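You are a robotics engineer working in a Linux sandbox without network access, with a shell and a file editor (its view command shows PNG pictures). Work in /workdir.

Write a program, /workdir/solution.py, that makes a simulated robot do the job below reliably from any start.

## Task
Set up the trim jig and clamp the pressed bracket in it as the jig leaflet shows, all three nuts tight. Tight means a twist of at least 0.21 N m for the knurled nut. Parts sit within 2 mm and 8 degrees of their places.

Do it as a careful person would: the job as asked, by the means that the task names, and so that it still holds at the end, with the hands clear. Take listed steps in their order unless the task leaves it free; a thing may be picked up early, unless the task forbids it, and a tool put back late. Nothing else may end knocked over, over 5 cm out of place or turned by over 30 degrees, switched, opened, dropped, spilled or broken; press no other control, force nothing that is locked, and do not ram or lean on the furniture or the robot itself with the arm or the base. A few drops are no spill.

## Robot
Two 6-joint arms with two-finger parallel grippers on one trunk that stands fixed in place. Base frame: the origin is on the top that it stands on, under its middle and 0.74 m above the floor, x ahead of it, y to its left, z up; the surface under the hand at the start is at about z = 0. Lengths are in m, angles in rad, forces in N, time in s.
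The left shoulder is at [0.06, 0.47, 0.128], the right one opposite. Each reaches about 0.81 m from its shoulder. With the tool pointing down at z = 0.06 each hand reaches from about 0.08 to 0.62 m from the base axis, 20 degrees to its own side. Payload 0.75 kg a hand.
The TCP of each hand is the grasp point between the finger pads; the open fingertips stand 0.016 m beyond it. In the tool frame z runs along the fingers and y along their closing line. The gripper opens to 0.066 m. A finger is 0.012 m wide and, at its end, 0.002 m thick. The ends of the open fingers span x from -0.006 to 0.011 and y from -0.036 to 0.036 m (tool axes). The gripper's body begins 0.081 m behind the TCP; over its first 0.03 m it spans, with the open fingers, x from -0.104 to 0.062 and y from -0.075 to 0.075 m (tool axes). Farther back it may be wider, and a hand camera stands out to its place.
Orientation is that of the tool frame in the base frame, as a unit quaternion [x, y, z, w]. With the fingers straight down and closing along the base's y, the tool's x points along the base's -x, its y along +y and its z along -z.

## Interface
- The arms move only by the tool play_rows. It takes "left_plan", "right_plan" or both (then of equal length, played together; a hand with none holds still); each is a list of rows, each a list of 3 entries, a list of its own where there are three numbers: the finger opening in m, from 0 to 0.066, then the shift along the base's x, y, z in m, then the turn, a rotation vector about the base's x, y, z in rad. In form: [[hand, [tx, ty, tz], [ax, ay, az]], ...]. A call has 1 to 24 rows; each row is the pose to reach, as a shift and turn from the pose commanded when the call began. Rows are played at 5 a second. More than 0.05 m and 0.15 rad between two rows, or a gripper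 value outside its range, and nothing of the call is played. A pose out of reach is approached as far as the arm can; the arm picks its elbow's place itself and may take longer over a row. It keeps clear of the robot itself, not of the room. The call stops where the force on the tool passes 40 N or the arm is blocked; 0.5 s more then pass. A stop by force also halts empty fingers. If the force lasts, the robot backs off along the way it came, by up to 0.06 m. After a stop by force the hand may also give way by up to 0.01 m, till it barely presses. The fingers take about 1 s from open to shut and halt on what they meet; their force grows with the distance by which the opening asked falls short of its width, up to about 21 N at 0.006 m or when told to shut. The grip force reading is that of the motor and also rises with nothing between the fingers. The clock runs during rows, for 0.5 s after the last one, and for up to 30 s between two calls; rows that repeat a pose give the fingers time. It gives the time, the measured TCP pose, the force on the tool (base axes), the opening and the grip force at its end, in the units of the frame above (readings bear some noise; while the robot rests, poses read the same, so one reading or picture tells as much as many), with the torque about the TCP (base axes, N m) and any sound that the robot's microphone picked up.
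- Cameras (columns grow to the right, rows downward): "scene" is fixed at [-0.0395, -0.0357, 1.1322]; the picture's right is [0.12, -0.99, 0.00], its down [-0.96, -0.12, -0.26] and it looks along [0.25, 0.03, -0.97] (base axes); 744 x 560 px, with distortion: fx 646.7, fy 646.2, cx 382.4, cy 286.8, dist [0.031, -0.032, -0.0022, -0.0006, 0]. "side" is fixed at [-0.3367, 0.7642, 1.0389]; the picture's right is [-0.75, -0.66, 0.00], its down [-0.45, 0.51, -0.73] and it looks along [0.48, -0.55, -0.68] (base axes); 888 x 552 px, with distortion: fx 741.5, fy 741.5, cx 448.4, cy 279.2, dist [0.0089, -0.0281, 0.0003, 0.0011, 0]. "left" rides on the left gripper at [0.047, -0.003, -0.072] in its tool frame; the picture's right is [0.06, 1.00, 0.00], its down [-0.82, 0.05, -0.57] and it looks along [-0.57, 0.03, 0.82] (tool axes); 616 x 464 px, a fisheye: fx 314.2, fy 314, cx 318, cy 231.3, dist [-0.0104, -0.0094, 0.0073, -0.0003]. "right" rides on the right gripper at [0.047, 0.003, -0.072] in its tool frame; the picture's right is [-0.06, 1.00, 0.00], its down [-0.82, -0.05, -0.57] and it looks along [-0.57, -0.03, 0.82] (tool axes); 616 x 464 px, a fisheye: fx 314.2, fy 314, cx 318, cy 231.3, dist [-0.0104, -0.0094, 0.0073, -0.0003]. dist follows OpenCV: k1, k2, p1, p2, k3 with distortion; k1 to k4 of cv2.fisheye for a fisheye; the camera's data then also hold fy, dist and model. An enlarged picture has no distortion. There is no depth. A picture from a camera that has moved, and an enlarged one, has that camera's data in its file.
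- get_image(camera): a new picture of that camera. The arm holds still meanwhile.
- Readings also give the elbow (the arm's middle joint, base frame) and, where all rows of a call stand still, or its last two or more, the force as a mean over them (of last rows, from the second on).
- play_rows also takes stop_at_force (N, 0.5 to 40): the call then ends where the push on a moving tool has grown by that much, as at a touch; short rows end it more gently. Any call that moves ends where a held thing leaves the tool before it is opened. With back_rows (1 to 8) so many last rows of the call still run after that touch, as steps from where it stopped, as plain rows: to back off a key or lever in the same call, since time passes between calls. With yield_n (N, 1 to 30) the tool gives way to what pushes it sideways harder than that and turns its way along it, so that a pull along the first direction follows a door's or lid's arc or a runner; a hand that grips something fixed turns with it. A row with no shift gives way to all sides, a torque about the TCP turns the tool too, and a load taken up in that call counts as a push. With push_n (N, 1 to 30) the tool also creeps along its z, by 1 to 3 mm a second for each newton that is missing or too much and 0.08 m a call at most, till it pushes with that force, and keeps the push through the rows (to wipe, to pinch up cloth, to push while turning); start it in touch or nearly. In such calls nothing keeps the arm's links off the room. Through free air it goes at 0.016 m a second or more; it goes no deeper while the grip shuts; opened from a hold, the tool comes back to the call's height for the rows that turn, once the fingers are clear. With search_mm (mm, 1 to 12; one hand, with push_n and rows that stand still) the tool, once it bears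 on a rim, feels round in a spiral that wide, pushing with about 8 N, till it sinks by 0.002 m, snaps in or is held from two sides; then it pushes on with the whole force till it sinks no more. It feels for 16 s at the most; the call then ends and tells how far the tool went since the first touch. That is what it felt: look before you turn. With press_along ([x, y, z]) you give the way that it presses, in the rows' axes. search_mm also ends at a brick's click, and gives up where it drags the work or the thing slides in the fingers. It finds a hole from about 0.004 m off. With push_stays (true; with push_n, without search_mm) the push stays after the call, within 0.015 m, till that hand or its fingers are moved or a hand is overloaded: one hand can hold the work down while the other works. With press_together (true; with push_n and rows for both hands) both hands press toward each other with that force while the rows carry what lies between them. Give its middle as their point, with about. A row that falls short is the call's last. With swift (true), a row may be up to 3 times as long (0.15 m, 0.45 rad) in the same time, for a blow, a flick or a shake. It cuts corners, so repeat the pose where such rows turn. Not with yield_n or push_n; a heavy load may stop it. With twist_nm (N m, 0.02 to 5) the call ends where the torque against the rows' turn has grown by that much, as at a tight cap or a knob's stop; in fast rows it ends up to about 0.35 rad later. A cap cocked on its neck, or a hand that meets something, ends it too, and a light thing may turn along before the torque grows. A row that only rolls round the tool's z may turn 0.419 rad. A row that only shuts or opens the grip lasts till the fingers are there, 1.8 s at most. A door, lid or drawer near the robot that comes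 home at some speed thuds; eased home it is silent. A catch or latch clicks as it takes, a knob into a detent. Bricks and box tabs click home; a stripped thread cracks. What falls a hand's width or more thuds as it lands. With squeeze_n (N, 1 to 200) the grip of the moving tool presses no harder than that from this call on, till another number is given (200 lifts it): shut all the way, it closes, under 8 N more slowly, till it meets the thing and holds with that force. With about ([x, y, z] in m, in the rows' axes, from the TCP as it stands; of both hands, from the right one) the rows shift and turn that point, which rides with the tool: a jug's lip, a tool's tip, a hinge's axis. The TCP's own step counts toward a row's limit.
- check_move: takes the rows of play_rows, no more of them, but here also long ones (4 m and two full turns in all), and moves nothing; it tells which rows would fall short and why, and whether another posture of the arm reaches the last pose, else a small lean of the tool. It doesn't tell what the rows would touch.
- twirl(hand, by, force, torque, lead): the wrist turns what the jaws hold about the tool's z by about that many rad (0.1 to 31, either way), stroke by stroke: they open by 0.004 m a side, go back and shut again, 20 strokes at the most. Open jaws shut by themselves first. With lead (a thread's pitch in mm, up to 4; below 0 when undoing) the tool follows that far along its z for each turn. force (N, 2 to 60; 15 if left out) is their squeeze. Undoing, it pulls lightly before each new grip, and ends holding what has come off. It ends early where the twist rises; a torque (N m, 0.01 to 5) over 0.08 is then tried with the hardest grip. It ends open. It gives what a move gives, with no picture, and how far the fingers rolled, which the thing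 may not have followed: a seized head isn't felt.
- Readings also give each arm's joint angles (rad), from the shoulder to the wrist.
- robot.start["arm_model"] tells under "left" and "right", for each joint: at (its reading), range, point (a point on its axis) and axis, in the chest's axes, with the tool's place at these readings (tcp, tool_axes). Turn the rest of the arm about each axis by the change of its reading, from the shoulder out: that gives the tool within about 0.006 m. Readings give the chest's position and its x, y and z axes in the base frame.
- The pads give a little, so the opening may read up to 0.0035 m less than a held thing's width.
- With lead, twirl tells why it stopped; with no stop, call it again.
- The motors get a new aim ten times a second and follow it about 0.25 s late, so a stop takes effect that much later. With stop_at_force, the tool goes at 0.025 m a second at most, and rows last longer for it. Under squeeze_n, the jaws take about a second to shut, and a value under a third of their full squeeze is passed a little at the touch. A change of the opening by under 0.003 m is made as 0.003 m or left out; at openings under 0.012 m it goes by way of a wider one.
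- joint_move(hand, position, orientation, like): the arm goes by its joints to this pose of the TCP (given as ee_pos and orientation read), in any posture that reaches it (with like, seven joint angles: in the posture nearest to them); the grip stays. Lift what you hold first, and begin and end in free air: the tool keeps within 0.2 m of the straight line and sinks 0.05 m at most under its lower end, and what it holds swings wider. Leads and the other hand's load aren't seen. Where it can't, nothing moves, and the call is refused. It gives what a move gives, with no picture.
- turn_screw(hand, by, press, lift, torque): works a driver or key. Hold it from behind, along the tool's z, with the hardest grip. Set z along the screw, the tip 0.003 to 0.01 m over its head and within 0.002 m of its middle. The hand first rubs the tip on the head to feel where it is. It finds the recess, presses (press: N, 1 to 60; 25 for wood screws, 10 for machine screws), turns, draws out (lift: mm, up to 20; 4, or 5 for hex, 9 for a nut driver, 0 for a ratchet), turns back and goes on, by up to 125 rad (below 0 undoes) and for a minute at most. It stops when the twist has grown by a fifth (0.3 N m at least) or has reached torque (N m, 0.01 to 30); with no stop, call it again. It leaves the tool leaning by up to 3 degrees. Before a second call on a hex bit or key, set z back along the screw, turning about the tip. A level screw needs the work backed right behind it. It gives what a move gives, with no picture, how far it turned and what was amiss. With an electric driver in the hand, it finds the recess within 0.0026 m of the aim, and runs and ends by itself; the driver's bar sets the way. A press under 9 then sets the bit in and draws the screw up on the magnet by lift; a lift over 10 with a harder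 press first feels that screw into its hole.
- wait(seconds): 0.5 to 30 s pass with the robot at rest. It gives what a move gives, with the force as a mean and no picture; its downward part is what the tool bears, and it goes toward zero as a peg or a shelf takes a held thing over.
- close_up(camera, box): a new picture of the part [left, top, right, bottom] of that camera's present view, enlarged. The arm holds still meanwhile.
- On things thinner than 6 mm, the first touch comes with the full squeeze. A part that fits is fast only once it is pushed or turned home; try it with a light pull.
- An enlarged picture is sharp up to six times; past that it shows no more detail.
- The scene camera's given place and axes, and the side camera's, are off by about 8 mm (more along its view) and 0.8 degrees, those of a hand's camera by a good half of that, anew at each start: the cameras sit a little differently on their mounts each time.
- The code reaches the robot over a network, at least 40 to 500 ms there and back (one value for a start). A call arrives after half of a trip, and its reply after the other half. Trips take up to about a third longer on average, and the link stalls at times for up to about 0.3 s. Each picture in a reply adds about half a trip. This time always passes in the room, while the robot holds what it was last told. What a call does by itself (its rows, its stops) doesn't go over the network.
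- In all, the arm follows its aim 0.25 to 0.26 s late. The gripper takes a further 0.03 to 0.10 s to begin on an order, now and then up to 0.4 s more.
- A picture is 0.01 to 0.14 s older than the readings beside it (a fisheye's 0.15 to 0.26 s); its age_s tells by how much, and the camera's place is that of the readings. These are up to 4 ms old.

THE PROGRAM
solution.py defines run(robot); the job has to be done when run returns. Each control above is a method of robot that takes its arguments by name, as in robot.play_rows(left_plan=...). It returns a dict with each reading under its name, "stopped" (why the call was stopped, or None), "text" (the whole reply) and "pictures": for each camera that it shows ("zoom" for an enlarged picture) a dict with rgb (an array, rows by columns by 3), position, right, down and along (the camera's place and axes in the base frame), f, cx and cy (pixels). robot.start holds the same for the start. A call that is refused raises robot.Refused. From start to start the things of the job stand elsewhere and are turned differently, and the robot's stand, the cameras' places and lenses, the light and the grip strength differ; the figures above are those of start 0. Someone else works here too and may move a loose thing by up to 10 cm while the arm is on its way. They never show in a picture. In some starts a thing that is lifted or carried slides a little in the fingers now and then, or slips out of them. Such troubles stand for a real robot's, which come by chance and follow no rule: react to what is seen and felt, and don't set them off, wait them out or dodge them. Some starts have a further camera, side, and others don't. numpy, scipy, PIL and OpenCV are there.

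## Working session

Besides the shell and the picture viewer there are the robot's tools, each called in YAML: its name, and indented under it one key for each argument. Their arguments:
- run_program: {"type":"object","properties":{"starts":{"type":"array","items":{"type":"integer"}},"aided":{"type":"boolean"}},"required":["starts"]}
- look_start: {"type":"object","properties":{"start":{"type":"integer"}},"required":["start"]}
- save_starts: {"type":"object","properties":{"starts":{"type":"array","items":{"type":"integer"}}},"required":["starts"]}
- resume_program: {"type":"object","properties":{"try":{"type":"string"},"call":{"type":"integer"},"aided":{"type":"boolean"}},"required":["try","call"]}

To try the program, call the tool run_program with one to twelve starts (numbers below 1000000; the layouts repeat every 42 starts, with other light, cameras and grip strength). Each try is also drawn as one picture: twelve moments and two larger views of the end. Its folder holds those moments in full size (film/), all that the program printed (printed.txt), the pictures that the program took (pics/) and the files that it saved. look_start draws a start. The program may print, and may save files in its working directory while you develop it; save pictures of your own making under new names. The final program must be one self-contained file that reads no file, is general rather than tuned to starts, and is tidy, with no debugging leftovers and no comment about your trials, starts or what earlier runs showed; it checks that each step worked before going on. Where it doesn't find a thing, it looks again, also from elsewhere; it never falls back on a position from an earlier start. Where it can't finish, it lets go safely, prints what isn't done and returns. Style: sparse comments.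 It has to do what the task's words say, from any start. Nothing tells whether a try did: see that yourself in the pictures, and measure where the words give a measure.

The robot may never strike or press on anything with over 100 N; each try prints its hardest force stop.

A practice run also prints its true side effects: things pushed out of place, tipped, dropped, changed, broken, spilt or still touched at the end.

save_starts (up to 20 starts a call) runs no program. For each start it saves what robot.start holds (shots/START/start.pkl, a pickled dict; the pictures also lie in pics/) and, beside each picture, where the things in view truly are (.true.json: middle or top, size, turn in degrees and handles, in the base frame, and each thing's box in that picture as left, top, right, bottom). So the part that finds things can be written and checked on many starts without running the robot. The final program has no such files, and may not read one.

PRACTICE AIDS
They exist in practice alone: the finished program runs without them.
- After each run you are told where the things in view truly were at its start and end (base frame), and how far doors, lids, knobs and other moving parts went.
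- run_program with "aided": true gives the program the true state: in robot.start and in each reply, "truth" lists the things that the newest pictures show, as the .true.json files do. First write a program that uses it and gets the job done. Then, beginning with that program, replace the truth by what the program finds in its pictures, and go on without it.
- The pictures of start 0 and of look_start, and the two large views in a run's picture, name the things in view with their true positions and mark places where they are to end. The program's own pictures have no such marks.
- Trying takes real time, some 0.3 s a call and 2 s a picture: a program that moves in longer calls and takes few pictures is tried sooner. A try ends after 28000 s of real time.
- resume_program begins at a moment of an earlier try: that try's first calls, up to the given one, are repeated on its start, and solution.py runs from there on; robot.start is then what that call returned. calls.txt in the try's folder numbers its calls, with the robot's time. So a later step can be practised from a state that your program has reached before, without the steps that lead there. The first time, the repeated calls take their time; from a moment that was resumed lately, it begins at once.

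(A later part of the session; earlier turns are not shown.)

```bash
cd /workdir; cat src/70_handle.py
```

```text
# ---------------------------------------------------------------- picking, placing and screwing

SEEN = 0.42
PITCH = 1.25 * MM
ROLL = 2.85
TIGHT, SURELY_TIGHT, TIGHT_AIM = 0.21, 0.29, 0.36
NUT_WIDTH, NUT_GAPE = 27.5 * MM, 40.5 * MM
RUNNING_GRIP, TIGHTENING_GRIP = np.array([(0, 0, 18), (1.5, 0, 14.8)]) * MM


def above(T):
    return shifted(T, LIFT * way_in(T))


def nut_stance(arm, p, roll, grip=RUNNING_GRIP):
    """Joint angles that put the given point of the tool on the foot of a nut at p, and their margin."""
    q, margin = arm.ik(pose(p + grip[2] * Z, spin(2, np.arctan2(*(p - arm.base)[1::-1])) @ DOWN))
    return arm.ik(arm.fk(np.r_[q[:5], roll]) @ pose(-grip[0] * X))[0], margin


class Handler(Cell):
    """Takes parts, sets them down and turns the nuts."""

    def relocate(self, arm, part, lean=None):
        """Measures the part's pose anew from where the hand is."""
        kind, upright = part.kind, abs(part.T[2, 2])
        lean = lean or (0.004 if min(upright, 1 - upright) < 1e-3 else 0.08)
        view = self.zoom(arm, apply(part.T, kind.skin))
        T, found_edges = fit(kind.shape, part.T, [view], [2 * MM, 2 * MM, 1.2 * MM, lean, lean, 0.05], self.world.things(part))
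        note('relocate', view, kind.shape, T, found_edges, (apply(T, kind.centre) - apply(part.T, kind.centre)) / MM, np.degrees(angle(T[:3, 2], part.T[:3, 2])))
        if found_edges < SEEN:
            raise Lost(part, part.middle)
        part.T = right_way_round(T, [view]) if kind is BRACKETS else T
        if part.T is not T:
            raise Trouble('the bracket lies the other way round')

    def grasp(self, arm, target, width, within=1.4 * MM):
        """Comes down on a part from above and shuts the fingers on it."""
        opening = arm.opening
        stopped = arm.follow(arm.line(shifted(target, 1.5 * MM * way_in(target))), rest=2)
        note('landed', arm.miss(target, (0, 0, 0)) / MM, str(stopped))
        for limit in (14 * MM, 6 * MM, 3 * MM):
            if not stopped and np.linalg.norm(arm.miss(target, (0, 0, 0))[:3]) < limit:
                arm.settle(target, across=within, along=1.4 * MM, lean=0.03, tries=2)
        if np.linalg.norm(arm.miss(target, (0, 0, 0))[:3]) > 4 * MM:
            raise Trouble('the hand does not get to the part')
        arm.grip(0.0)
        note('gripped', arm.miss(target, (0, 0, 0)) / MM, arm.width / MM)
        if not arm.holds(width):
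            arm.grip(opening)
            raise Trouble('the fingers missed the part')

    def pick(self, part, stance):
        """Lifts a part, and returns the hold that the hand has got."""
        arm, hold = stance.arm, stance.hold
        part.T = part.T @ stance.symmetry
        self.travel(arm, arm.ik(above(stance.tool))[0], stance.opening)
        self.relocate(arm, part)
        target = part.T @ hold.G
        self.grasp(arm, target, hold.width)
        off = inv(target) @ arm.tool
        arm.load = part.kind.mass
        arm.follow(arm.line(above(target)))
        return hold.at(hold.G @ twist(np.r_[off[:3, 3] * (1, 0, 1), turn_of(off[:3, :3]) * Y]))

    def measure_hold(self, view, kind, hold):
        """The hold as the picture shows it; the part may have slid or swung between the pads."""
        pad = pose((3.5 * MM, 0, 7 * MM))
        slips = sorted(product((0, -1, 1), repeat=3), key=lambda slip: np.abs(slip).sum())
        best = (0.0, None)
        for x, z, swing in slips:
            guess = view.tool @ pad @ twist(np.array([7 * MM * x, 0, 5 * MM * z, 0, 0.3 * swing, 0])) @ inv(hold.G @ pad)
            T, found_edges = fit(kind.shape, guess, [view], [2 * MM, 0.4 * MM, 1.5 * MM, 0.015, 0.1, 0.015], axes=view.tool[:3, :3])
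            best = max(best, (found_edges, T), key=lambda b: b[0])
            if best[0] > 0.55:
                break
        G = inv(best[1]) @ view.tool
        note('held', view, kind.shape, best[1], best[0], (apply(inv(G), kind.centre) - apply(inv(hold.G), kind.centre)) / MM, np.degrees(turn_of((inv(G) @ hold.G)[:3, :3])))
        return hold.at(G) if best[0] > 0.3 else hold

    def put(self, part, hold, stance):
        """Tries to bring a held part to its place. Returns whether it is there, and the hold as it now is."""
        arm, place, kind = stance.arm, stance.place, part.kind
        self.travel(arm, arm.ik(shifted(stance.tool, LIFT * Z))[0], held=part, load=apply(inv(hold.G), kind.skin))
        around = place.T[:3, 3] + circle(0, 0, 12, 40, 8)[:, :3]
        view = self.zoom(arm, np.vstack([apply(arm.tool @ inv(hold.G), kind.skin), around]))
        hold = self.measure_hold(view, kind, hold)
        target = place.T @ stance.symmetry @ hold.G
        if np.abs(target - stance.tool)[:3].max(0) @ (0, 0, 1, 20) > 0.25:
            return False, hold
        if place.fixture:
            known = self.world.fixtures[place.fixture]
            others = [thing for thing in self.world.things(part) if thing[0] is not place.fixture]
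            seen, found_edges = fit(place.fixture, known, [view], [1.2 * MM, 1.2 * MM, 0.7 * MM, 0.002, 0.002, 0.002],
                                    others + [(kind.shape, view.tool @ inv(hold.G))])
            note('fixture', view, place.fixture, seen, found_edges, ((seen @ inv(known) @ place.T)[:3, 3] - place.T[:3, 3]) / MM)
            if found_edges > SEEN:
                target = seen @ inv(known) @ target
        tip = inv(hold.G)[:3, 3]
        if place.depth:
            offset = self.enter(arm, shifted(target, place.depth * Z), tip, kind)
            if offset is None:
                return False, hold
            target = shifted(target, offset)
        else:
            arm.follow(arm.line(shifted(target, 3 * MM * Z)))
        fall = kind.fall if place.depth else 0
        arm.follow(arm.line(target), push=None if fall else -2.5 * Z)
        note('pushed', arm.miss(target, tip) / MM)
        return not place.depth or arm.miss(target, tip)[2] > -2.5 * MM - fall, hold

    def enter(self, arm, entry, tip, kind):
        """Finds a hole with the held part's tip, or a stud or pins with its holes. Returns where, if it does."""
        slant = arm.jacobian(arm.ik(entry)[0], apply(entry, tip))[:3, 1]
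        poised = shifted(entry, 4.2 * MM * slant / slant[2] - 1.2 * MM * Z)
        stopped = arm.follow(arm.line(shifted(poised, MM * Z)), rest=2)
        offsets = level_grid((-4 * MM,) * 2, (4.1 * MM,) * 2, 0.0, 0.5 * MM).reshape(-1, 3)
        chance = np.exp(-((offsets / (2.7 * MM)) ** 2).sum(1) - (offsets @ entry[:3, 1] / (2.7 * MM)) ** 2)
        for _ in range(5):
            if stopped or arm.width < 3 * MM:
                break
            offset = offsets[chance.argmax()]
            arm.settle(shifted(poised, offset), tip, across=1.2 * MM, along=2 * MM,
                       lean=min(0.03, 1.6 * MM / kind.shape.radius), tries=5)
            note('settled', arm.miss(shifted(poised, offset), tip) / MM, *offset[:2] / MM)
            if np.linalg.norm(arm.miss(shifted(poised, offset), tip)[:3]) > 5 * MM:
                break
            stopped = arm.dip(1.5 * MM - arm.miss(entry, tip)[2], tip, 5.0)
            note('entered', arm.miss(entry, tip) / MM)
            if not stopped and 1.5 * MM < arm.miss(entry, tip)[2] < 2.8 * MM:
                stopped = arm.dip(1.5 * MM, tip, 5.0)
                note('entered again', arm.miss(entry, tip) / MM)
            miss = arm.miss(entry, tip)[:3]
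            if miss[2] > 2.8 * MM:
                return offset / 2
            chance *= 1 - 0.9 * np.exp(-(np.linalg.norm((offsets + miss)[:, :2], axis=1) / (2.1 * MM)) ** 4)
        return None

    def let_go(self, part, stance):
        """Opens the hand, withdraws it and looks where the part has come to rest."""
        arm, place, kind = stance.arm, stance.place, part.kind
        arm.load = 0.0
        arm.grip(stance.opening)
        part.T = shifted(place.T @ stance.symmetry, -(kind.fall if place.depth else 0) * Z)
        if arm.follow(arm.line(above(arm.tool)), rest=4):
            raise Lost(part, part.middle)
        self.relocate(arm, part, lean=0.04)
        self.world.note_seat(part)
        if part.seat is None:
            part.T = levelled(kind, part.T, self.world.without(part))

    def take_nut(self, nut, roll, grip):
        """Shuts the better placed hand on a nut that is on its stud, and returns that arm."""
        over = nut.T[:3, 3] + LIFT * Z
        arm = max(self.arms, key=lambda arm: min(nut_stance(arm, over, 0)[1], 0.3) + 0.05 * (arm is self.busy))
        self.travel(arm, nut_stance(arm, over, roll, grip)[0], NUT_GAPE)
        self.relocate(arm, nut, lean=0.04)
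        self.grasp(arm, arm.fk(nut_stance(arm, nut.T[:3, 3], roll, grip)[0]), NUT_WIDTH, 1.4 * MM - grip[0] / 2.5)
        return arm

    def leave_nut(self, arm, nut):
        """Lets go of a nut, and returns how far it is still above its seat."""
        arm.grip(NUT_GAPE)
        arm.follow(arm.line(above(arm.tool)), rest=4)
        if arm.lost:
            arm.sync(arm.q)
        self.relocate(arm, nut, lean=0.04)
        self.world.note_seat(nut)
        return nut.T[2, 3] - NUTS.seats[0][2, 3]

    def screw(self, nut):
        """Runs a nut down its stud, stroke by stroke, till it resists."""
        arm, bottom = self.take_nut(nut, -ROLL, RUNNING_GRIP), NUTS.seats[0][2, 3]
        p = nut.T[:3, 3].copy()
        if p[2] > bottom + 0.6 * NUTS.short:
            arm.dip(0.0, (0, 0, 0), 4.0)
        for _ in range(9):
            start = arm.q[5]
            stopped = arm.roll(ROLL, twist_nm=0.12)
            note('stroke', arm.q[5], arm.torque[2], arm.miss(arm.fk(nut_stance(arm, p, arm.q[5])[0]), (0, 0, 0)) / MM, str(stopped)[:20])
            p[2] = max(p[2] - (arm.q[5] - start) * PITCH / (2 * np.pi), bottom)
            if stopped:
                break
            arm.drags.append(arm.torque[2])
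            arm.grip(NUT_GAPE)
            arm.roll(-ROLL)
            arm.settle(arm.fk(nut_stance(arm, p, -ROLL)[0]), across=1.2 * MM, along=2 * MM, lean=0.035, tries=4)
            arm.grip(0.0)
            if not arm.holds(NUT_WIDTH):
                break
        nut.T = pose(p)
        nut.snug = self.leave_nut(arm, nut) < 1.5 * MM
        note('snug', nut.snug, nut.T[2, 3] / MM)

    def tighten(self, nut):
        """Turns a nut that is down on in small steps, and notes the twist that it took before the fingers slid."""
        arm = self.take_nut(nut, -0.5 + 0.9 * np.sin(2.4 * len(nut.twists)), TIGHTENING_GRIP)
        start, twists = arm.q[5], [0.0]
        for step in np.arange(0.06, 1.6, 0.08):
            arm.roll(start + step)
            twists.append(arm.torque[2] - np.median(arm.drags))
            taken = sorted(twists)[-2]
            sliding = taken > 0.15 and max(twists[-2:]) < taken - 0.08
            if taken > TIGHT_AIM or sliding or (step > 0.6 and taken < 0.06):
                break
        note('tighten', np.array(twists), arm.reply[arm.name + '_finger_force'])
        nut.snug = self.leave_nut(arm, nut) < 2 * MM and taken > 0.06
        nut.twists = nut.twists + [taken] if nut.snug else []
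```

```bash
cd /workdir; grep -n "" runs/039_start49/log.txt | awk -F: '{print}' | sed -n '/^[0-9]*: *49[0-9] /,$p' | cut -c1-200 | grep -v stroke | head -80; ls runs/039_start49 | head -5; ls runs/039_start49 | grep -E "n05[6-9]|n060"
```

```text
258:498 relocate 0.87 [-0.02  0.94  0.24] 0.85
259:498 snug 1.0 55.53
260:498 -- nut r(460,-155,22 t0 o42) r(389,-53,85 t0 o42)
261:501 relocate 0.9 [-0.3  -0.44  1.23] 0.01
262:502 landed [ 1.05 -1.93 -2.01 -6.63 -0.92  0.64] None
263:506 gripped [ 0.21 -0.13  1.39  8.78  0.95  1.12] 27.1
264:507 PRINT Recovering: the nut is not where it should be.
265:507 TROUBLE the nut is not where it should be stopped in row 4 (right hand): the held thing left the tool; the commanded pose is now the measured one
266:507 TEXT stopped in row 4 (right hand): the held thing left the tool; the commanded pose is now the measured one
267:519 find nut 1.29 [ 464.78 -115.84    8.57] 180.0
268:519 -- nut r(205,-360,23 t0 o42) r(389,-53,85 t0 o42)
269:521 relocate 0.81 [ 0.93 -0.07  1.53] 0.03
270:522 landed [-0.24  0.88 -1.73  2.77 -5.49  1.9 ] None
271:524 gripped [ 0.53  0.2   0.02  2.67 -5.57 -3.22] 27.1
272:528 held 0.83 [-0.08  0.84  0.44] [0.45 0.05 0.  ]
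273:528 fixture 0.58 [-0.01 -0.5   0.87]
274:529 settled [ 0.27 -0.46 -0.63  0.66 -3.62 -2.2 ] 0.0 0.0
275:530 entered [  0.09   1.11   5.05  16.54 -10.84   1.73]
276:531 pushed [-0.03  0.95  0.53 -0.86  2.73  1.35]
277:534 relocate 0.86 [-0.2  -0.6   1.13] 0.3
278:536 relocate 0.85 [ 0.26 -0.58  0.41] 0.78
279:537 landed [ 0.46  0.75  1.06  1.93 -5.09 -0.07] None
280:538 gripped [ 1.23  0.46  1.43  2.24 -7.36 -0.72] 26.0
288:579 relocate 0.86 [-0.03  0.88  0.24] 0.67
289:579 snug 1.0 55.49
290:579 PRINT Recovering: the nut is not where it should be.
291:579 TROUBLE the nut is not where it should be 
292:579 TEXT 
293:589 find nut 1.3 [ 464.71 -115.67    8.46] 180.0
294:589 PRINT Recovering: the nut is not where it should be.
295:589 TROUBLE the nut is not where it should be 
296:589 TEXT 
297:600 find nut 1.28 [ 464.86 -115.88    8.43] 180.0
298:600 PRINT Recovering: the nut is not where it should be.
299:600 TROUBLE the nut is not where it should be 
300:600 TEXT 
301:611 find nut 1.28 [ 464.76 -115.58    8.53] 180.0
302:611 PRINT Recovering: the nut is not where it should be.
303:611 TROUBLE the nut is not where it should be 
304:611 TEXT 
305:622 find nut 1.29 [ 464.58 -115.74    8.55] 180.0
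306:622 PRINT Recovering: the nut is not where it should be.
307:622 TROUBLE the nut is not where it should be 
308:622 TEXT 
309:633 find nut 1.29 [ 464.58 -115.8     8.62] 180.0
310:633 PRINT Recovering: the nut is not where it should be.
311:633 TROUBLE the nut is not where it should be 
312:633 TEXT 
313:644 find nut 1.29 [ 464.7  -115.72    8.59] 180.0
314:644 PRINT Recovering: the nut is not where it should be.
315:644 TROUBLE the nut is not where it should be 
316:644 TEXT 
317:655 find nut 1.29 [ 464.62 -115.59    8.52] 180.0
318:655 PRINT Recovering: the nut is not where it should be.
319:655 TROUBLE the nut is not where it should be 
320:655 TEXT 
321:666 find nut 1.29 [ 464.74 -115.67    8.48] 180.0
322:666 PRINT Recovering: the nut is not where it should be.
323:666 TROUBLE the nut is not where it should be 
324:666 TEXT 
325:677 find nut 1.29 [403.72 -32.49  26.62] 180.0
326:677 PRINT Recovering: the nut is not where it should be.
327:677 TROUBLE the nut is not where it should be 
328:677 TEXT 
329:688 find nut 1.27 [ 464.34 -115.99    8.44] 180.0
330:688 PRINT Recovering: the nut is not where it should be.
331:688 TROUBLE the nut is not where it should be 
332:688 TEXT 
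333:699 find nut 1.27 [ 464.54 -115.72    8.48] 180.0
334:699 PRINT Recovering: the nut is not where it should be.
335:699 TROUBLE the nut is not where it should be 
336:699 TEXT 
337:710 find nut 1.29 [ 464.66 -115.75    8.62] 180.0
338:710 PRINT Recovering: the nut is not where it should be.
339:710 TROUBLE the nut is not where it should be 
340:710 TEXT 
341:721 find nut 1.29 [ 464.58 -115.6     8.42] 180.0
342:721 PRINT Recovering: the nut is not where it should be.
343:721 TROUBLE the nut is not where it should be 
344:721 TEXT 
calls.txt
ck.pkl
film
film.png
log.txt
n0579_relocate.jpg
```

```bash
cd /workdir; cat src/40_world.py src/42_kinds.py src/45_find.py
```

```text
# ---------------------------------------------------------------- the room, and moving in it

FAR = 0.025
TABLE = np.array([(-0.38, -0.592), (0.385, 0.58)])  # from the plate's middle; walls stand at the right and beyond


def shell(low, high, step):
    """Points on the faces of a box."""
    grid = np.stack(np.meshgrid(*(np.linspace(a, b, int(np.ceil((b - a) / step)) + 1) for a, b in zip(low, high))), -1)
    grid = grid.reshape(-1, len(low))
    return grid[(np.isclose(grid, low) | np.isclose(grid, high)).any(1)]


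def finger_points():
    points = []
    for z in np.array([16, 13, 10, 6, 1, -5, -12, -20, -29, -39, -50, -62, -74]) * MM:
        x0, x1, y0, y1 = (np.interp(z, FINGER[:, 0], column) for column in FINGER.T[1:])
        step = 3.5 * MM + (16 * MM - z) / 9
        points.append(np.c_[(ring := shell((x0, y0), (x1, y1), step)), np.full(len(ring), z)])
    return np.vstack(points)


FINGER_POINTS = finger_points()
BODY_POINTS = np.vstack([shell((-36, -75, -108), (36, 75, -78), 15), shell((-110, -26, -138), (-36, 26, -93), 15),
                         shell((36, -18, -95), (63, 18, -71), 13)]) * MM


def hand_points(opening):
    """Points on the hand in the tool frame, and the room that each needs beyond what a fingertip needs."""
    finger = FINGER_POINTS + Y * opening / 2
    points = np.vstack([finger, finger * (1, -1, 1), BODY_POINTS])
    return points, np.clip(-0.07 * points[:, 2], 0, 6 * MM)


class Part:
    def __init__(self, kind, T):
        self.kind, self.T, self.seat = kind, T, None
        self.snug, self.twists = False, []

    @property
    def middle(self):
        return apply(self.T, self.kind.shape.middle)


class World:
    """What is known to stand where."""

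    def __init__(self, arms):
        self.robot_body = [(MAST, pose())] + [(SHOULDER, pose(arm.base * (1, 1, 0))) for arm in arms]
        self.fixtures = {PLATE: np.eye(4)}
        self.parts = []

    @property
    def plate(self):
        return self.fixtures[PLATE]

    @property
    def table(self):
        return self.plate[:2, 3] + TABLE

    def loose(self, kind=None):
        return [part for part in self.parts if part.seat is None and kind in (None, part.kind)]

    def missing(self, kind):
        return len(kind.seats) - sum(part.kind is kind for part in self.parts)

    def free_seats(self, kind):
        taken = [part.seat for part in self.parts if part.kind is kind]
        return {i: self.plate @ T for i, T in enumerate(kind.seats) if i not in taken}

    def note_seat(self, part):
        """Notes in which seat the part sits, if in any. A nut counts as seated once it is on its stud."""
        kind, part.seat = part.kind, None
        marks = kind.shape.box * (0, 0, 1) if kind.round else kind.skin
        for i, seat in self.free_seats(kind).items():
            for T in seat @ kind.symmetries[::24 if kind.round else 1]:
                off = apply(part.T, marks) - apply(T, marks)
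                rise = off[:, 2] - (np.clip(off[0, 2], 0, kind.short) if kind is NUTS else 0)
                if np.linalg.norm(off[:, :2], axis=1).max() < 2.8 * MM and np.abs(rise - 0.4 * MM).max() < 2 * MM:
                    part.seat, part.T = i, shifted(seat, (off[0, 2] - rise[0]) * Z)
                    return

    def without(self, *parts):
        world = copy(self)
        world.parts = [other for other in self.parts if other not in parts]
        return world

    def things(self, *without):
        return (self.robot_body + list(self.fixtures.items())
                + [(part.kind.shape, part.T) for part in self.parts if part not in without])

    def gaps(self, P, *without):
        """Distance from each point to the nearest thing, cut off at FAR."""
        (_, right), (beyond, _) = self.table
        gap = np.minimum(np.minimum(P[..., 2], FAR), np.minimum(P[..., 1] - right, beyond - P[..., 0]))
        low, high = (f(P.reshape(-1, 3), 0) for f in (np.min, np.max))
        for shape, T in self.things(*without):
            middle, half = apply(T, shape.middle), np.abs(T[:3, :3]) @ (shape.box[1] - shape.middle) + FAR
            if (middle + half < low).any() or (middle - half > high).any():
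                continue
            near = P[..., 2] < middle[2] + half[2]
            for k in (0, 1):
                near &= np.abs(P[..., k] - middle[k]) < half[k]
            if near.any():
                gap[near] = np.minimum(gap[near], shape.distance(apply(inv(T), P[near]), FAR))
        return gap

    def room(self, arm, q, opening, *without, load=None):
        """The least clearance of the arm, and of points that it carries, at each set of joint angles."""
        _, fore, tool = arm.links(np.atleast_2d(q))
        points, need = hand_points(opening)
        if load is not None:
            points, need = np.vstack([points, load]), np.r_[need, np.zeros(len(load))]
        P = points @ np.swapaxes(tool[:, :3, :3], 1, 2) + tool[:, None, :3, 3]
        gap = np.minimum(self.gaps(P, *without), SHOULDER_GUARD.distance(P - arm.base * (1, 1, 0), FAR))
        gap = np.where(gap < FAR, gap - need, FAR).min(1)
        links = np.concatenate([T[:, None, :3, 3] + T[:, None, :3, 2] * along[:, None] for T, along in
                                ((tool, np.linspace(-0.13, -0.22, 5)), (fore, np.linspace(0.1, 0.3, 8)))], 1)
        ball = np.vstack([np.eye(3), -np.eye(3)]) * 0.03
        wide = self.gaps(links[:, :, None] + ball, *without).min((1, 2))
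        return np.minimum(gap, np.where(wide < FAR, wide - 0.012, FAR))


def resampled(path, arm):
    """Joint angles along a path of waypoints, close enough together to check for collisions."""
    out = []
    for a, b in zip(path, path[1:]):
        sweep = np.abs(b - a) @ np.array([0.55, 0.55, 0.45, 0.25, 0.25, 0.12])
        out.append(np.linspace(a, b, int(sweep / 0.015) + 2))
    return np.vstack(out)


def raised(arm, q, rise):
    """Joint angles with the hand higher up, and drawn in where the reach asks for it."""
    T = arm.fk(q)
    inward = unit((arm.base - T[:3, 3]) * (1, 1, 0))
    options, margin = arm.ik(shifted(T, rise * Z + np.linspace(0, rise, 6)[:, None] * inward))
    return options[(margin > 0).argmax()] if (margin > 0).any() else None


def route(world, arm, start, goal, opening, *without, load=None):
    """Waypoints from start to goal with the most room, or None."""
    ends = world.room(arm, np.array([start, goal]), opening, *without, load=load)
    high = lambda q: np.r_[q[0], arm.ik(pose(arm.base * (1, 1, 0) + (0.27, 0, 0.26), DOWN))[0][1:5], q[5]]
    best = (-np.inf, None)
    for level, home in ((0, 0), (0.11, 0), (0.14, 0), (0.18, 0), (0.23, 0), (0.18, 1), (0.23, 1)):
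        a, b = (raised(arm, q, max(level - arm.fk(q)[2, 3], 0)) if level else q for q in (start, goal))
        if a is None or b is None:
            continue
        path = [start, a] + [high(a), high(b)] * home + [b, goal]
        points = resampled(path, arm)
        tcp = arm.fk(points)[:, :3, 3]
        wanted = np.minimum(0.018, np.minimum(*(end + 0.25 * np.linalg.norm(tcp - tcp[i], axis=1) - 3 * MM
                                                for end, i in zip(ends, (0, -1)))))
        room = world.room(arm, points, opening, *without, load=load)
        spare = (room - wanted).min()
        if spare > best[0] and room.min() > min(ends.min(), 4 * MM) - 2 * MM:
            best = spare, [q for q, before in zip(path[1:], path) if np.abs(q - before).max() > 1e-3] or [goal]
        if best[0] >= 0:
            break
    return best[1]


def view_poses(arm, point, distance, steepness, headings):
    """Tool poses from which the camera sees the point, clear of the fingers, from these directions."""
    R = spin(2, headings) @ spin(1, steepness + 0.38 - np.pi / 2) @ DOWN
    sight = spin(2, headings) @ np.array([np.cos(steepness), 0, -np.sin(steepness)])
    return pose(point - distance * sight - R @ arm.mount[:3, 3], R)
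# ---------------------------------------------------------------- the kinds of parts

class Hold:
    """A way to hold a part: the pads' point (tool x, z) lies on the part's point; all in mm and degrees."""

    def __init__(self, point, pad, pitch, width, cost=0.0, frame=np.eye(3), final=True):
        R = frame @ spin(1, -np.radians(pitch)) @ DOWN
        self.G = pose((np.array(point) - R @ (pad[0], 0, pad[1])) * MM, R)
        self.width, self.cost, self.final = width * MM, cost, final

    def at(self, G):
        hold = copy(self)
        hold.G = G
        return hold


PITCHES = (0, 15, -15, 28, -28, 40, -40, 50, -50, 62, -62, 76, -76, 90, -90, 110, -110, 130, -130)
END_ON = (-15, -28, -40)  # the camera looks along the part and sees its lean poorly
ENDWISE = spin(0, np.pi / 2)


def peg_holds(width, length, heights):
    holds = [Hold((0, 0, height), pad, pitch, width, cost + extra + 0.2 * (pitch in END_ON), final=abs(pitch) < 65)
             for height, cost in heights for pad, extra in (((3.5, 7), 0), ((4.5, 10.5), 0.08)) for pitch in PITCHES]
    holds += [Hold((0, 0, 6), (4.5, 12.5), pitch, 11.8, 0.9, final=False) for pitch in (90, -90, 70, -70, 110, -110)]
    if length < 50:
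        holds.append(Hold((0, 0, length / 2), (4, 9), 0, length, 0.8, ENDWISE, False))
    return holds


def bar_holds(points, pad, width, frame):
    return [Hold(point, pad, pitch, width, cost + abs(pitch) / 150, frame @ spin(2, yaw))
            for point, cost in points for yaw in (0, np.pi) for pitch in PITCHES[:7]]


class Kind:
    """A kind of part. Its seats are given in the plate's frame. It slides into them over the depth, is let go
    short of them by so much, and then falls by so much (all in mm)."""

    def __init__(self, name, shape, colour, mass, seats, depth, holds, flips=False, short=0, fall=0):
        self.name, self.shape, self.colour, self.mass = name, shape, colour, mass
        self.seats = [at(*seat[:3]) @ flat(0, 0, np.radians(seat[3]) if seat[3:] else 0) for seat in seats]
        self.depth, self.short, self.fall, self.holds = depth * MM, short * MM, fall * MM, holds
        self.round = isinstance(shape.solids[0][0], Turned)
        self.symmetries = pose(R=spin(2, np.arange(24 if self.round else 1) * np.pi / 12))
        if flips:
            over = pose(shape.middle * (0, 0, 2), spin(0, np.pi))
            self.symmetries = np.concatenate([self.symmetries, over @ self.symmetries])
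        step = max(shape.radius / 25, 0.8 * MM)
        grid = np.stack(np.meshgrid(*(np.arange(a + step / 2, b, step) for a, b in shape.box.T)), -1).reshape(-1, 3)
        self.body = grid[shape.distance(grid) < 0]
        self.centre = self.body.mean(0) * ((0, 0, 1) if self.round else 1)
        lines = shape.edges(X)[:, :3]
        if self.round:
            lines = np.vstack([lines @ spin(2, a) for a in np.arange(4) * np.pi / 4])
        self.skin = lines[np.unique(np.floor(lines / (4 * MM)), axis=0, return_index=True)[1]]


RESTS = Kind('rest button', REST, 'black', 0.07, [(32, 0, 6), (-32, 96, 6), (-32, -96, 6)], 12,
             peg_holds(22, 32, [(24.5, 0), (28, 0.2), (20, 0.1)]))
PINS = Kind('locating pin', PIN, 'brass', 0.08, [(32, 96, 6), (32, -96, 6)], 12,
            peg_holds(22, 46, [(24.5, 0), (28, 0.2), (20, 0.1)]))
HEELS = Kind('heel post', HEEL, 'blue', 0.07, [(96, 0, 6), (-96, 96, 6), (-96, -96, 6)], 12,
             peg_holds(22, 40, [(26, 0), (30, 0.2), (20, 0.1)]))
GUIDES = Kind('guide post', GUIDE, 'red', 0.06, [(0, 128, 6), (0, -128, 6)], 12,
              peg_holds(20.7, 72, [(38, 0), (50, 0.1), (26, 0.1)]))
BRACKETS = Kind('bracket', BRACKET, 'grey', 0.25, [(0, 0, 38)], 14,
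                bar_holds([((0, 0, 18), 0), ((0, 20, 18), 0.5), ((0, -20, 18), 0.5)], (3.5, 7), 40, spin(2, np.pi / 2)))
STRAPS = Kind('strap', STRAP, 'grey', 0.06, [(x, y, 41, 180 * (x > 0)) for x, y in STUDS], 25.7,
              bar_holds([((-5, 0, 5), 0), ((-20, 0, 5), 0.3), ((10, 0, 5), 0.3)], (4.5, 12.5), 24, np.eye(3)), True)
WASHERS = Kind('washer', WASHER, 'grey', 0.01, [(x, y, 51) for x, y in STUDS], 15.7,
               [Hold((0, 0, 2), (4.5, z), pitch, 24, cost + abs(pitch) / 150)
                for z, cost in ((11, 0), (14.7, 0.4)) for pitch in PITCHES[:7]], True, short=3, fall=3)
NUTS = Kind('nut', NUT, 'brass', 0.04, [(x, y, 55) for x, y in STUDS], 11.7,
            [Hold((0, 0, 11.5), pad, pitch, 27.5, cost, final=abs(pitch) < 65)
             for pad, cost in (((3.5, 7), 0), ((4.5, 11), 0.08)) for pitch in PITCHES]
            + [Hold((0, 0, 8.5), (4, 9), 0, 17, 0.8, ENDWISE, False)], short=7.4)
PEGS = [RESTS, PINS, HEELS, GUIDES]
ORDER = PEGS + [BRACKETS, STRAPS, WASHERS, NUTS]
# ---------------------------------------------------------------- finding things

PATCH_CELL = 1.5 * MM


def level_grid(low, high, z, cell):
    xs, ys = (np.arange(a, b, cell) for a, b in zip(low, high))
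    return np.stack(np.broadcast_arrays(xs[:, None], ys[None], z), -1)


def pooled(views, P, values):
    """The mean over the views of values(view, pixels) at a grid of points; near, steep views count most."""
    total, weights = 0, np.full(P.shape[:2], 0.05, np.float32)
    for view in views:
        d = P - view.eye
        distance = np.linalg.norm(d, axis=2)
        near = distance < 0.5
        if not near.any():
            continue
        uv = view.project(P).astype(np.float32)
        weight = sample(free_pixels(view), uv) * view.inside(uv) * ramp(distance, 0.5, 0.3) * d[..., 2] ** 2 / distance ** 2
        weight = weight.astype(np.float32)
        total, weights = total + values(view, uv) * weight[..., None], weights + weight
    return total / weights[..., None], weights


def peaks(score, floor, apart):
    """Index pairs of the local maxima above a floor, best first."""
    found = np.argwhere((score >= grey_dilation(score, (apart, apart))) & (score > floor))
    return found[np.argsort(-score[tuple(found.T)])]


def coloured_spots(views, world, colours, low, high):
    """For each colour, the places at which most views see it."""
    cell, levels = 4 * MM, np.array([11, 19, 27, 35, 43, 55]) * MM
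    votes = []
    for z in levels:
        P = level_grid(low, high, z, cell)
        vote, weight = pooled(views, P, lambda view, uv: np.dstack([sample(colour_map(view, c), uv) for c in colours]))
        vote[(world.gaps(P) < 6 * MM) | (weight < 0.5)] = -1
        votes.append(np.atleast_3d(cv2.GaussianBlur(vote, (0, 0), 1.0)))
    votes = np.array(votes)
    return {colour: [np.r_[low + cell * ij, levels[votes[:, ij[0], ij[1], k].argmax()]]
                     for ij in peaks(votes[..., k].max(0), -0.25, 5)[:12]] for k, colour in enumerate(colours)}


def nearest_views(views, p, count, things=()):
    """The views that see the place best."""
    around = p + np.vstack([np.eye(3), -np.eye(3)[:2]]) * 0.012
    worth = [np.sqrt(view.scale(p)) * visible(view, around, things).mean() ** 2
             if view.inside(view.project(p), 8) and np.linalg.norm(p - view.eye) < 0.5 else 0 for view in views]
    return [views[i] for i in np.argsort(worth)[::-1][:count] if worth[i] > 0.3 * max(worth)]


@cache
def silhouette(kind, degrees):
    """The kind's silhouette when its axis leans by that much from the line of sight, toward the columns."""
    half = int(kind.shape.radius * 1.2 / PATCH_CELL) + 1
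    uv = ((kind.body - kind.centre) @ spin(1, np.radians(degrees)).T)[:, :2] / PATCH_CELL + half
    fine = np.zeros((3 * (2 * half + 1),) * 2, np.uint8)
    fine[tuple(np.round(uv[:, ::-1] * 3 + 1).astype(int).T)] = 1
    fine = cv2.morphologyEx(fine, cv2.MORPH_CLOSE, disc(5))
    return cv2.resize(fine.astype(np.float32), (2 * half + 1,) * 2, interpolation=cv2.INTER_AREA)


def directions():
    rings = [(0, 1), (15, 6), (30, 12), (45, 18), (60, 20), (75, 24), (90, 24), (108, 20), (126, 16), (145, 10), (180, 1)]
    return np.array([spin(2, 2 * np.pi * k / n) @ spin(1, np.radians(tilt)) @ Z for tilt, n in rings for k in range(n)])


def silhouette_poses(kind, p, views, things):
    """For each direction of a round part's axis, its best pose near p and the share of its colour found there."""
    size, slack = silhouette(kind, 0).shape[0], 12
    line = (np.arange(size + 2 * slack) - size // 2 - slack) * PATCH_CELL
    shifts = np.stack(np.meshgrid(*[np.arange(-5, 6) * 2 * MM] * 3), -1).reshape(-1, 3)
    axes = directions()
    scores, areas = np.zeros((len(axes), len(shifts))), np.zeros(len(axes))
    for view in views:
        R = frame_along(p - view.eye)
        P = p + line[None, :, None] * R[:, 0] + line[:, None, None] * R[:, 1]
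        before = P[::3, ::3] - R[:, 2] * 0.008
        seen = (visible(view, before.reshape(-1, 3), things) | (before[..., 2].ravel() < 0)).reshape(before.shape[:2])
        seen = cv2.resize(seen.astype(np.float32), P.shape[:2])
        patch = sample(colour_map(view, kind.colour), view.project(P))
        patch = np.where(patch > 0, patch, patch * (0.3 + 0.7 * seen)) * view.inside(view.project(P))
        places = (shifts @ R[:, :2] / PATCH_CELL + slack)[None]
        windows = sliding_window_view(patch.astype(np.float32), (size, size)).reshape(-1, size * size)
        masks = np.array([cv2.warpAffine(silhouette(kind, int(np.round(np.degrees(np.arccos(np.clip(z, -1, 1))) / 6) * 6)),
                                         cv2.getRotationMatrix2D((size // 2,) * 2, -np.degrees(np.arctan2(y, x)), 1),
                                         (size, size)).ravel() for x, y, z in axes @ R])
        scores += [sample(match.reshape(2 * slack + 1, -1), places)[0] for match in masks @ windows.T]
        areas += masks.sum(1)
    R = np.array([frame_along(axis) for axis in axes])
    return pose(p + shifts[scores.argmax(1)] - R @ kind.centre, R), scores.max(1) / len(views), scores.max(1) / areas


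def edge_field(views, low, high, z, cell):
    """Strength and direction (as a doubled angle) of the edges that the views agree on at the level z."""
    def doubled(view, uv):
        image = sample(view.smooth(), uv)
        gx, gy = (cv2.Sobel(image, cv2.CV_32F, *order, scale=0.25) for order in ((0, 1), (1, 0)))
        power = (gx * gx + gy * gy).sum(2) + 0.01
        return np.dstack([(gy * gy - gx * gx).sum(2) / power, -2 * (gx * gy).sum(2) / power])

    return cv2.GaussianBlur(pooled(views, level_grid(low, high, z, cell), doubled)[0].astype(np.float32), (0, 0), 0.8)


def level_poses(shape, views, low, high, z, yaws, count, cell=2 * MM):
    """The likeliest poses of a shape that lies level on the height z, by the edges that show from above."""
    edges = shape.edges(Z)
    edges = edges[(np.abs(edges[:, 5]) < 0.1) & (edges[:, 2] > 2 * MM)]
    edges = edges[shape.distance(edges[:, None, :3] + np.arange(1, 30, 2)[:, None] * MM * Z).min(1) > -0.2 * MM]
    groups = np.round(edges[:, 2] / (8 * MM))
    layers = [edges[groups == g] for g in np.unique(groups)]
    fields = [edge_field(views, low, high, z + layer[:, 2].mean(), cell) for layer in layers]
    half = int(np.linalg.norm(edges[:, :2], axis=1).max() / cell) + 2
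    scores = np.zeros((len(yaws),) + fields[0].shape[:2], np.float32)
    for score, yaw in zip(scores, yaws):
        for layer, field in zip(layers, fields):
            x, y, _, dx, dy, _ = moved(flat(0, 0, yaw), layer).T
            for k, part in enumerate((dx * dx - dy * dy, 2 * dx * dy)):
                kernel = np.zeros((2 * half + 1,) * 2, np.float32)
                np.add.at(kernel, (np.round(x / cell).astype(int) + half, np.round(y / cell).astype(int) + half), part)
                score += cv2.filter2D(field[..., k], -1, kernel / len(edges), borderType=cv2.BORDER_CONSTANT)
    return [flat(*(low + cell * ij), yaws[scores[:, ij[0], ij[1]].argmax()], z)
            for ij in peaks(scores.max(0), 0.05, 7)[:count]]


def best_fit(shape, guesses, views, doubt, things=()):
    """The best of the fits from several guesses, and its support."""
    fits = [fit(shape, T, nearest_views(views, apply(T, shape.middle), 6), doubt, things) for T in guesses]
    return max(fits, key=lambda f: f[1], default=(None, 0.0))


def levelled(kind, T, world):
    """The pose with the part exactly upright or lying on its support, if it nearly is."""
    tilt = np.degrees(angle(T[:3, 2], Z))
    lying = kind.round and kind is not WASHERS and abs(tilt - 90) < 7
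    if not (lying or min(tilt, 180 - tilt) < (9 if kind.colour != 'grey' else 2)):
        return T
    R = frame_along(T[:3, 2] * ((1, 1, 0) if lying else Z), T[:3, 0])
    level = pose(apply(T, kind.centre) - R @ kind.centre, R)
    P = apply(level, kind.skin)
    rises = np.arange(-5, 5, 0.25) * MM
    gaps = world.gaps(P + rises[:, None, None] * Z)
    beside = gaps[-1] < 2 * MM
    free = gaps[:, ~beside].min(1, initial=1) > 0
    if free[0] or not free[-1]:
        return T
    borne = P[~beside & (gaps[free.argmax()] < 0.8 * MM)]
    if kind.round and not lying and np.hypot(*(borne.mean(0) - apply(level, kind.centre))[:2]) > 6 * MM:
        return T
    return shifted(level, (rises[free.argmax()] - 0.1 * MM) * Z)


def astray(kind, T, world):
    """By how much the part would float or sink in."""
    return max(abs(world.gaps(apply(T, kind.skin)).min()) - 1.5 * MM, 0)


def recognise(kinds, p, views, world):
    """Which of the round kinds lies at p and how: (merit, kind, pose). A merit over 1 is a sure find."""
    things = world.things()
    views = nearest_views(views, p, 7, things)
    if len(views) < 2:
        return 0.0, None, None
    trials = {kind: silhouette_poses(kind, p, views, things) for kind in kinds}
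    most = max(evidence.max() for _, evidence, _ in trials.values())
    found = [(0.0, None, None)]
    for kind, (poses, evidence, share) in trials.items():
        gap = np.array([world.gaps(apply(T, kind.skin)).min() for T in poses])
        promise = evidence / max(most, 1e-9) - 20 * np.maximum(np.abs(gap) - 3 * MM, 0)
        promise[0] += 0.1
        chosen = []
        for i in np.argsort(-promise):
            if promise[i] < max(promise.max() - 0.15, 0.6) or share[i] < 0.15 or len(chosen) == 5:
                break
            if any(angle(poses[i, :3, 2], poses[j, :3, 2]) < 0.6 for j in chosen):
                continue
            chosen.append(i)
            lean = 0.03 if i == 0 else 0.2
            T, found_edges = fit(kind.shape, poses[i], views[:5], [2 * MM] * 3 + [lean] * 3, things)
            T = levelled(kind, T, world)
            found.append((found_edges + 0.5 * evidence[i] / most + 0.3 * min(share[i], 0.7) - 40 * astray(kind, T, world)
                          + 0.04 * (T[2, 2] > 0.9999), kind, T))
            if i == 0 and found[-1][0] > 1.25:
                break
    return max(found, key=lambda f: f[0])


def find_round_parts(kinds, views, world, low, high):
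    """Pegs and nuts, as (merit, kind, pose)."""
    colours = sorted({kind.colour for kind in kinds})
    found = []
    for colour, spots in coloured_spots(views, world, colours, low, high).items():
        alike = [kind for kind in ORDER if kind.colour == colour]
        for p in spots:
            if not any(kind.shape.distance(apply(inv(T), p[None]))[0] < 4 * MM for merit, kind, T in found if merit > 1):
                found += [f for f in [recognise(alike, p, views, world)] if f[1]]
    return found


def find_leaflet(views, near):
    """The leaflet's pose and its support: first by its foot, then by its sides."""
    guesses = [near @ flat(x * MM, 0, yaw) for x in range(-35, 26, 10) for yaw in (-0.04, 0.04)]
    foot, _ = max((fit(LEAFLET_FOOT, T, views, [4 * MM] + [1e-4] * 4 + [0.03]) for T in guesses), key=lambda f: f[1])
    slid = max((foot @ at(0, y) for y in range(-110, 111, 2)), key=lambda T: support(LEAFLET_RIM, T, views))
    return fit(LEAFLET_RIM, slid, views, [2 * MM, 2 * MM, 1e-4, 1e-4, 1e-4, 0.01])


def find_fixtures(views, world):
    """Adds the leaflet, the rack, and the tray with its parts."""
    plate, sliding = world.plate, [2 * MM, 2 * MM, 1e-4, 1e-4, 1e-4, 0.02]
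    yaws = yaw_of(plate) + np.radians(np.arange(-30, 31, 3))
    T, found_edges = find_leaflet(views, world.fixtures[LEAFLET_RANGE])
    if found_edges > 0.45:
        world.fixtures[LEAFLET] = T
        del world.fixtures[LEAFLET_RANGE]
    for shape, corners in ((RACK, ((-0.2, 0.13), (0.2, 0.45))), (FULL_TRAY, ((-0.25, -0.58), (0.3, -0.1)))):
        T, found_edges = best_fit(shape, level_poses(shape, views, *(plate[:2, 3] + corners), 0, yaws, 2), views, sliding)
        if found_edges > 0.3:
            world.fixtures[TRAY if shape is FULL_TRAY else shape] = T
    if TRAY in world.fixtures:
        world.parts += [Part(STRAPS if shape is STRAP else WASHERS, world.fixtures[TRAY] @ T) for shape, T in TRAY_PLACES]


def find_flat_parts(kind, views, world, low, high):
    """Brackets, straps or washers that lie about level on the table or on something, as (merit, kind, pose)."""
    things, found = world.things(), []
    yaws = np.radians([0] if kind.round else np.arange(0, 180, 2.5) if kind is BRACKETS else np.arange(0, 360, 6))
    for z in np.array([0, 19, 38] if kind is BRACKETS else [0, 4, 15, 19, 41, 51, 67]) * MM:
        for T in level_poses(kind.shape, views, low, high, z, yaws, 3):
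            if abs(world.gaps(apply(T, kind.skin)).min()) < 5 * MM:
                T, found_edges = best_fit(kind.shape, [T], views, [2 * MM] * 3 + [3 * MM / kind.shape.radius] * 3, things)
                T = levelled(kind, right_way_round(T, views) if kind is BRACKETS else T, world)
                found.append((0.65 + found_edges - 40 * astray(kind, T, world), kind, T))
    return found


def find_parts(kinds, views, world, low=-np.inf, high=np.inf):
    """Parts of these kinds that the world does not know yet, as (merit, kind, pose), best first."""
    low, high = np.maximum(low, world.table[0]), np.minimum(high, world.table[1])
    coloured = [kind for kind in kinds if kind.colour != 'grey']
    found = find_round_parts(coloured, views, world, low, high) if coloured else []
    found += [f for kind in kinds if kind not in coloured for f in find_flat_parts(kind, views, world, low, high)]
    return sorted(found, key=lambda f: -f[0])


def right_way_round(T, views):
    """The bracket's pose, turned by half a turn if its pin holes are seen on the other flange."""
    near = [view for view in views if view.scale(T[:3, 3]) > 700]
    turned = T @ flat(0, 0, np.pi)
    return turned if support(PIN_HOLES, turned, near) > support(PIN_HOLES, T, near) + 0.15 else T
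```

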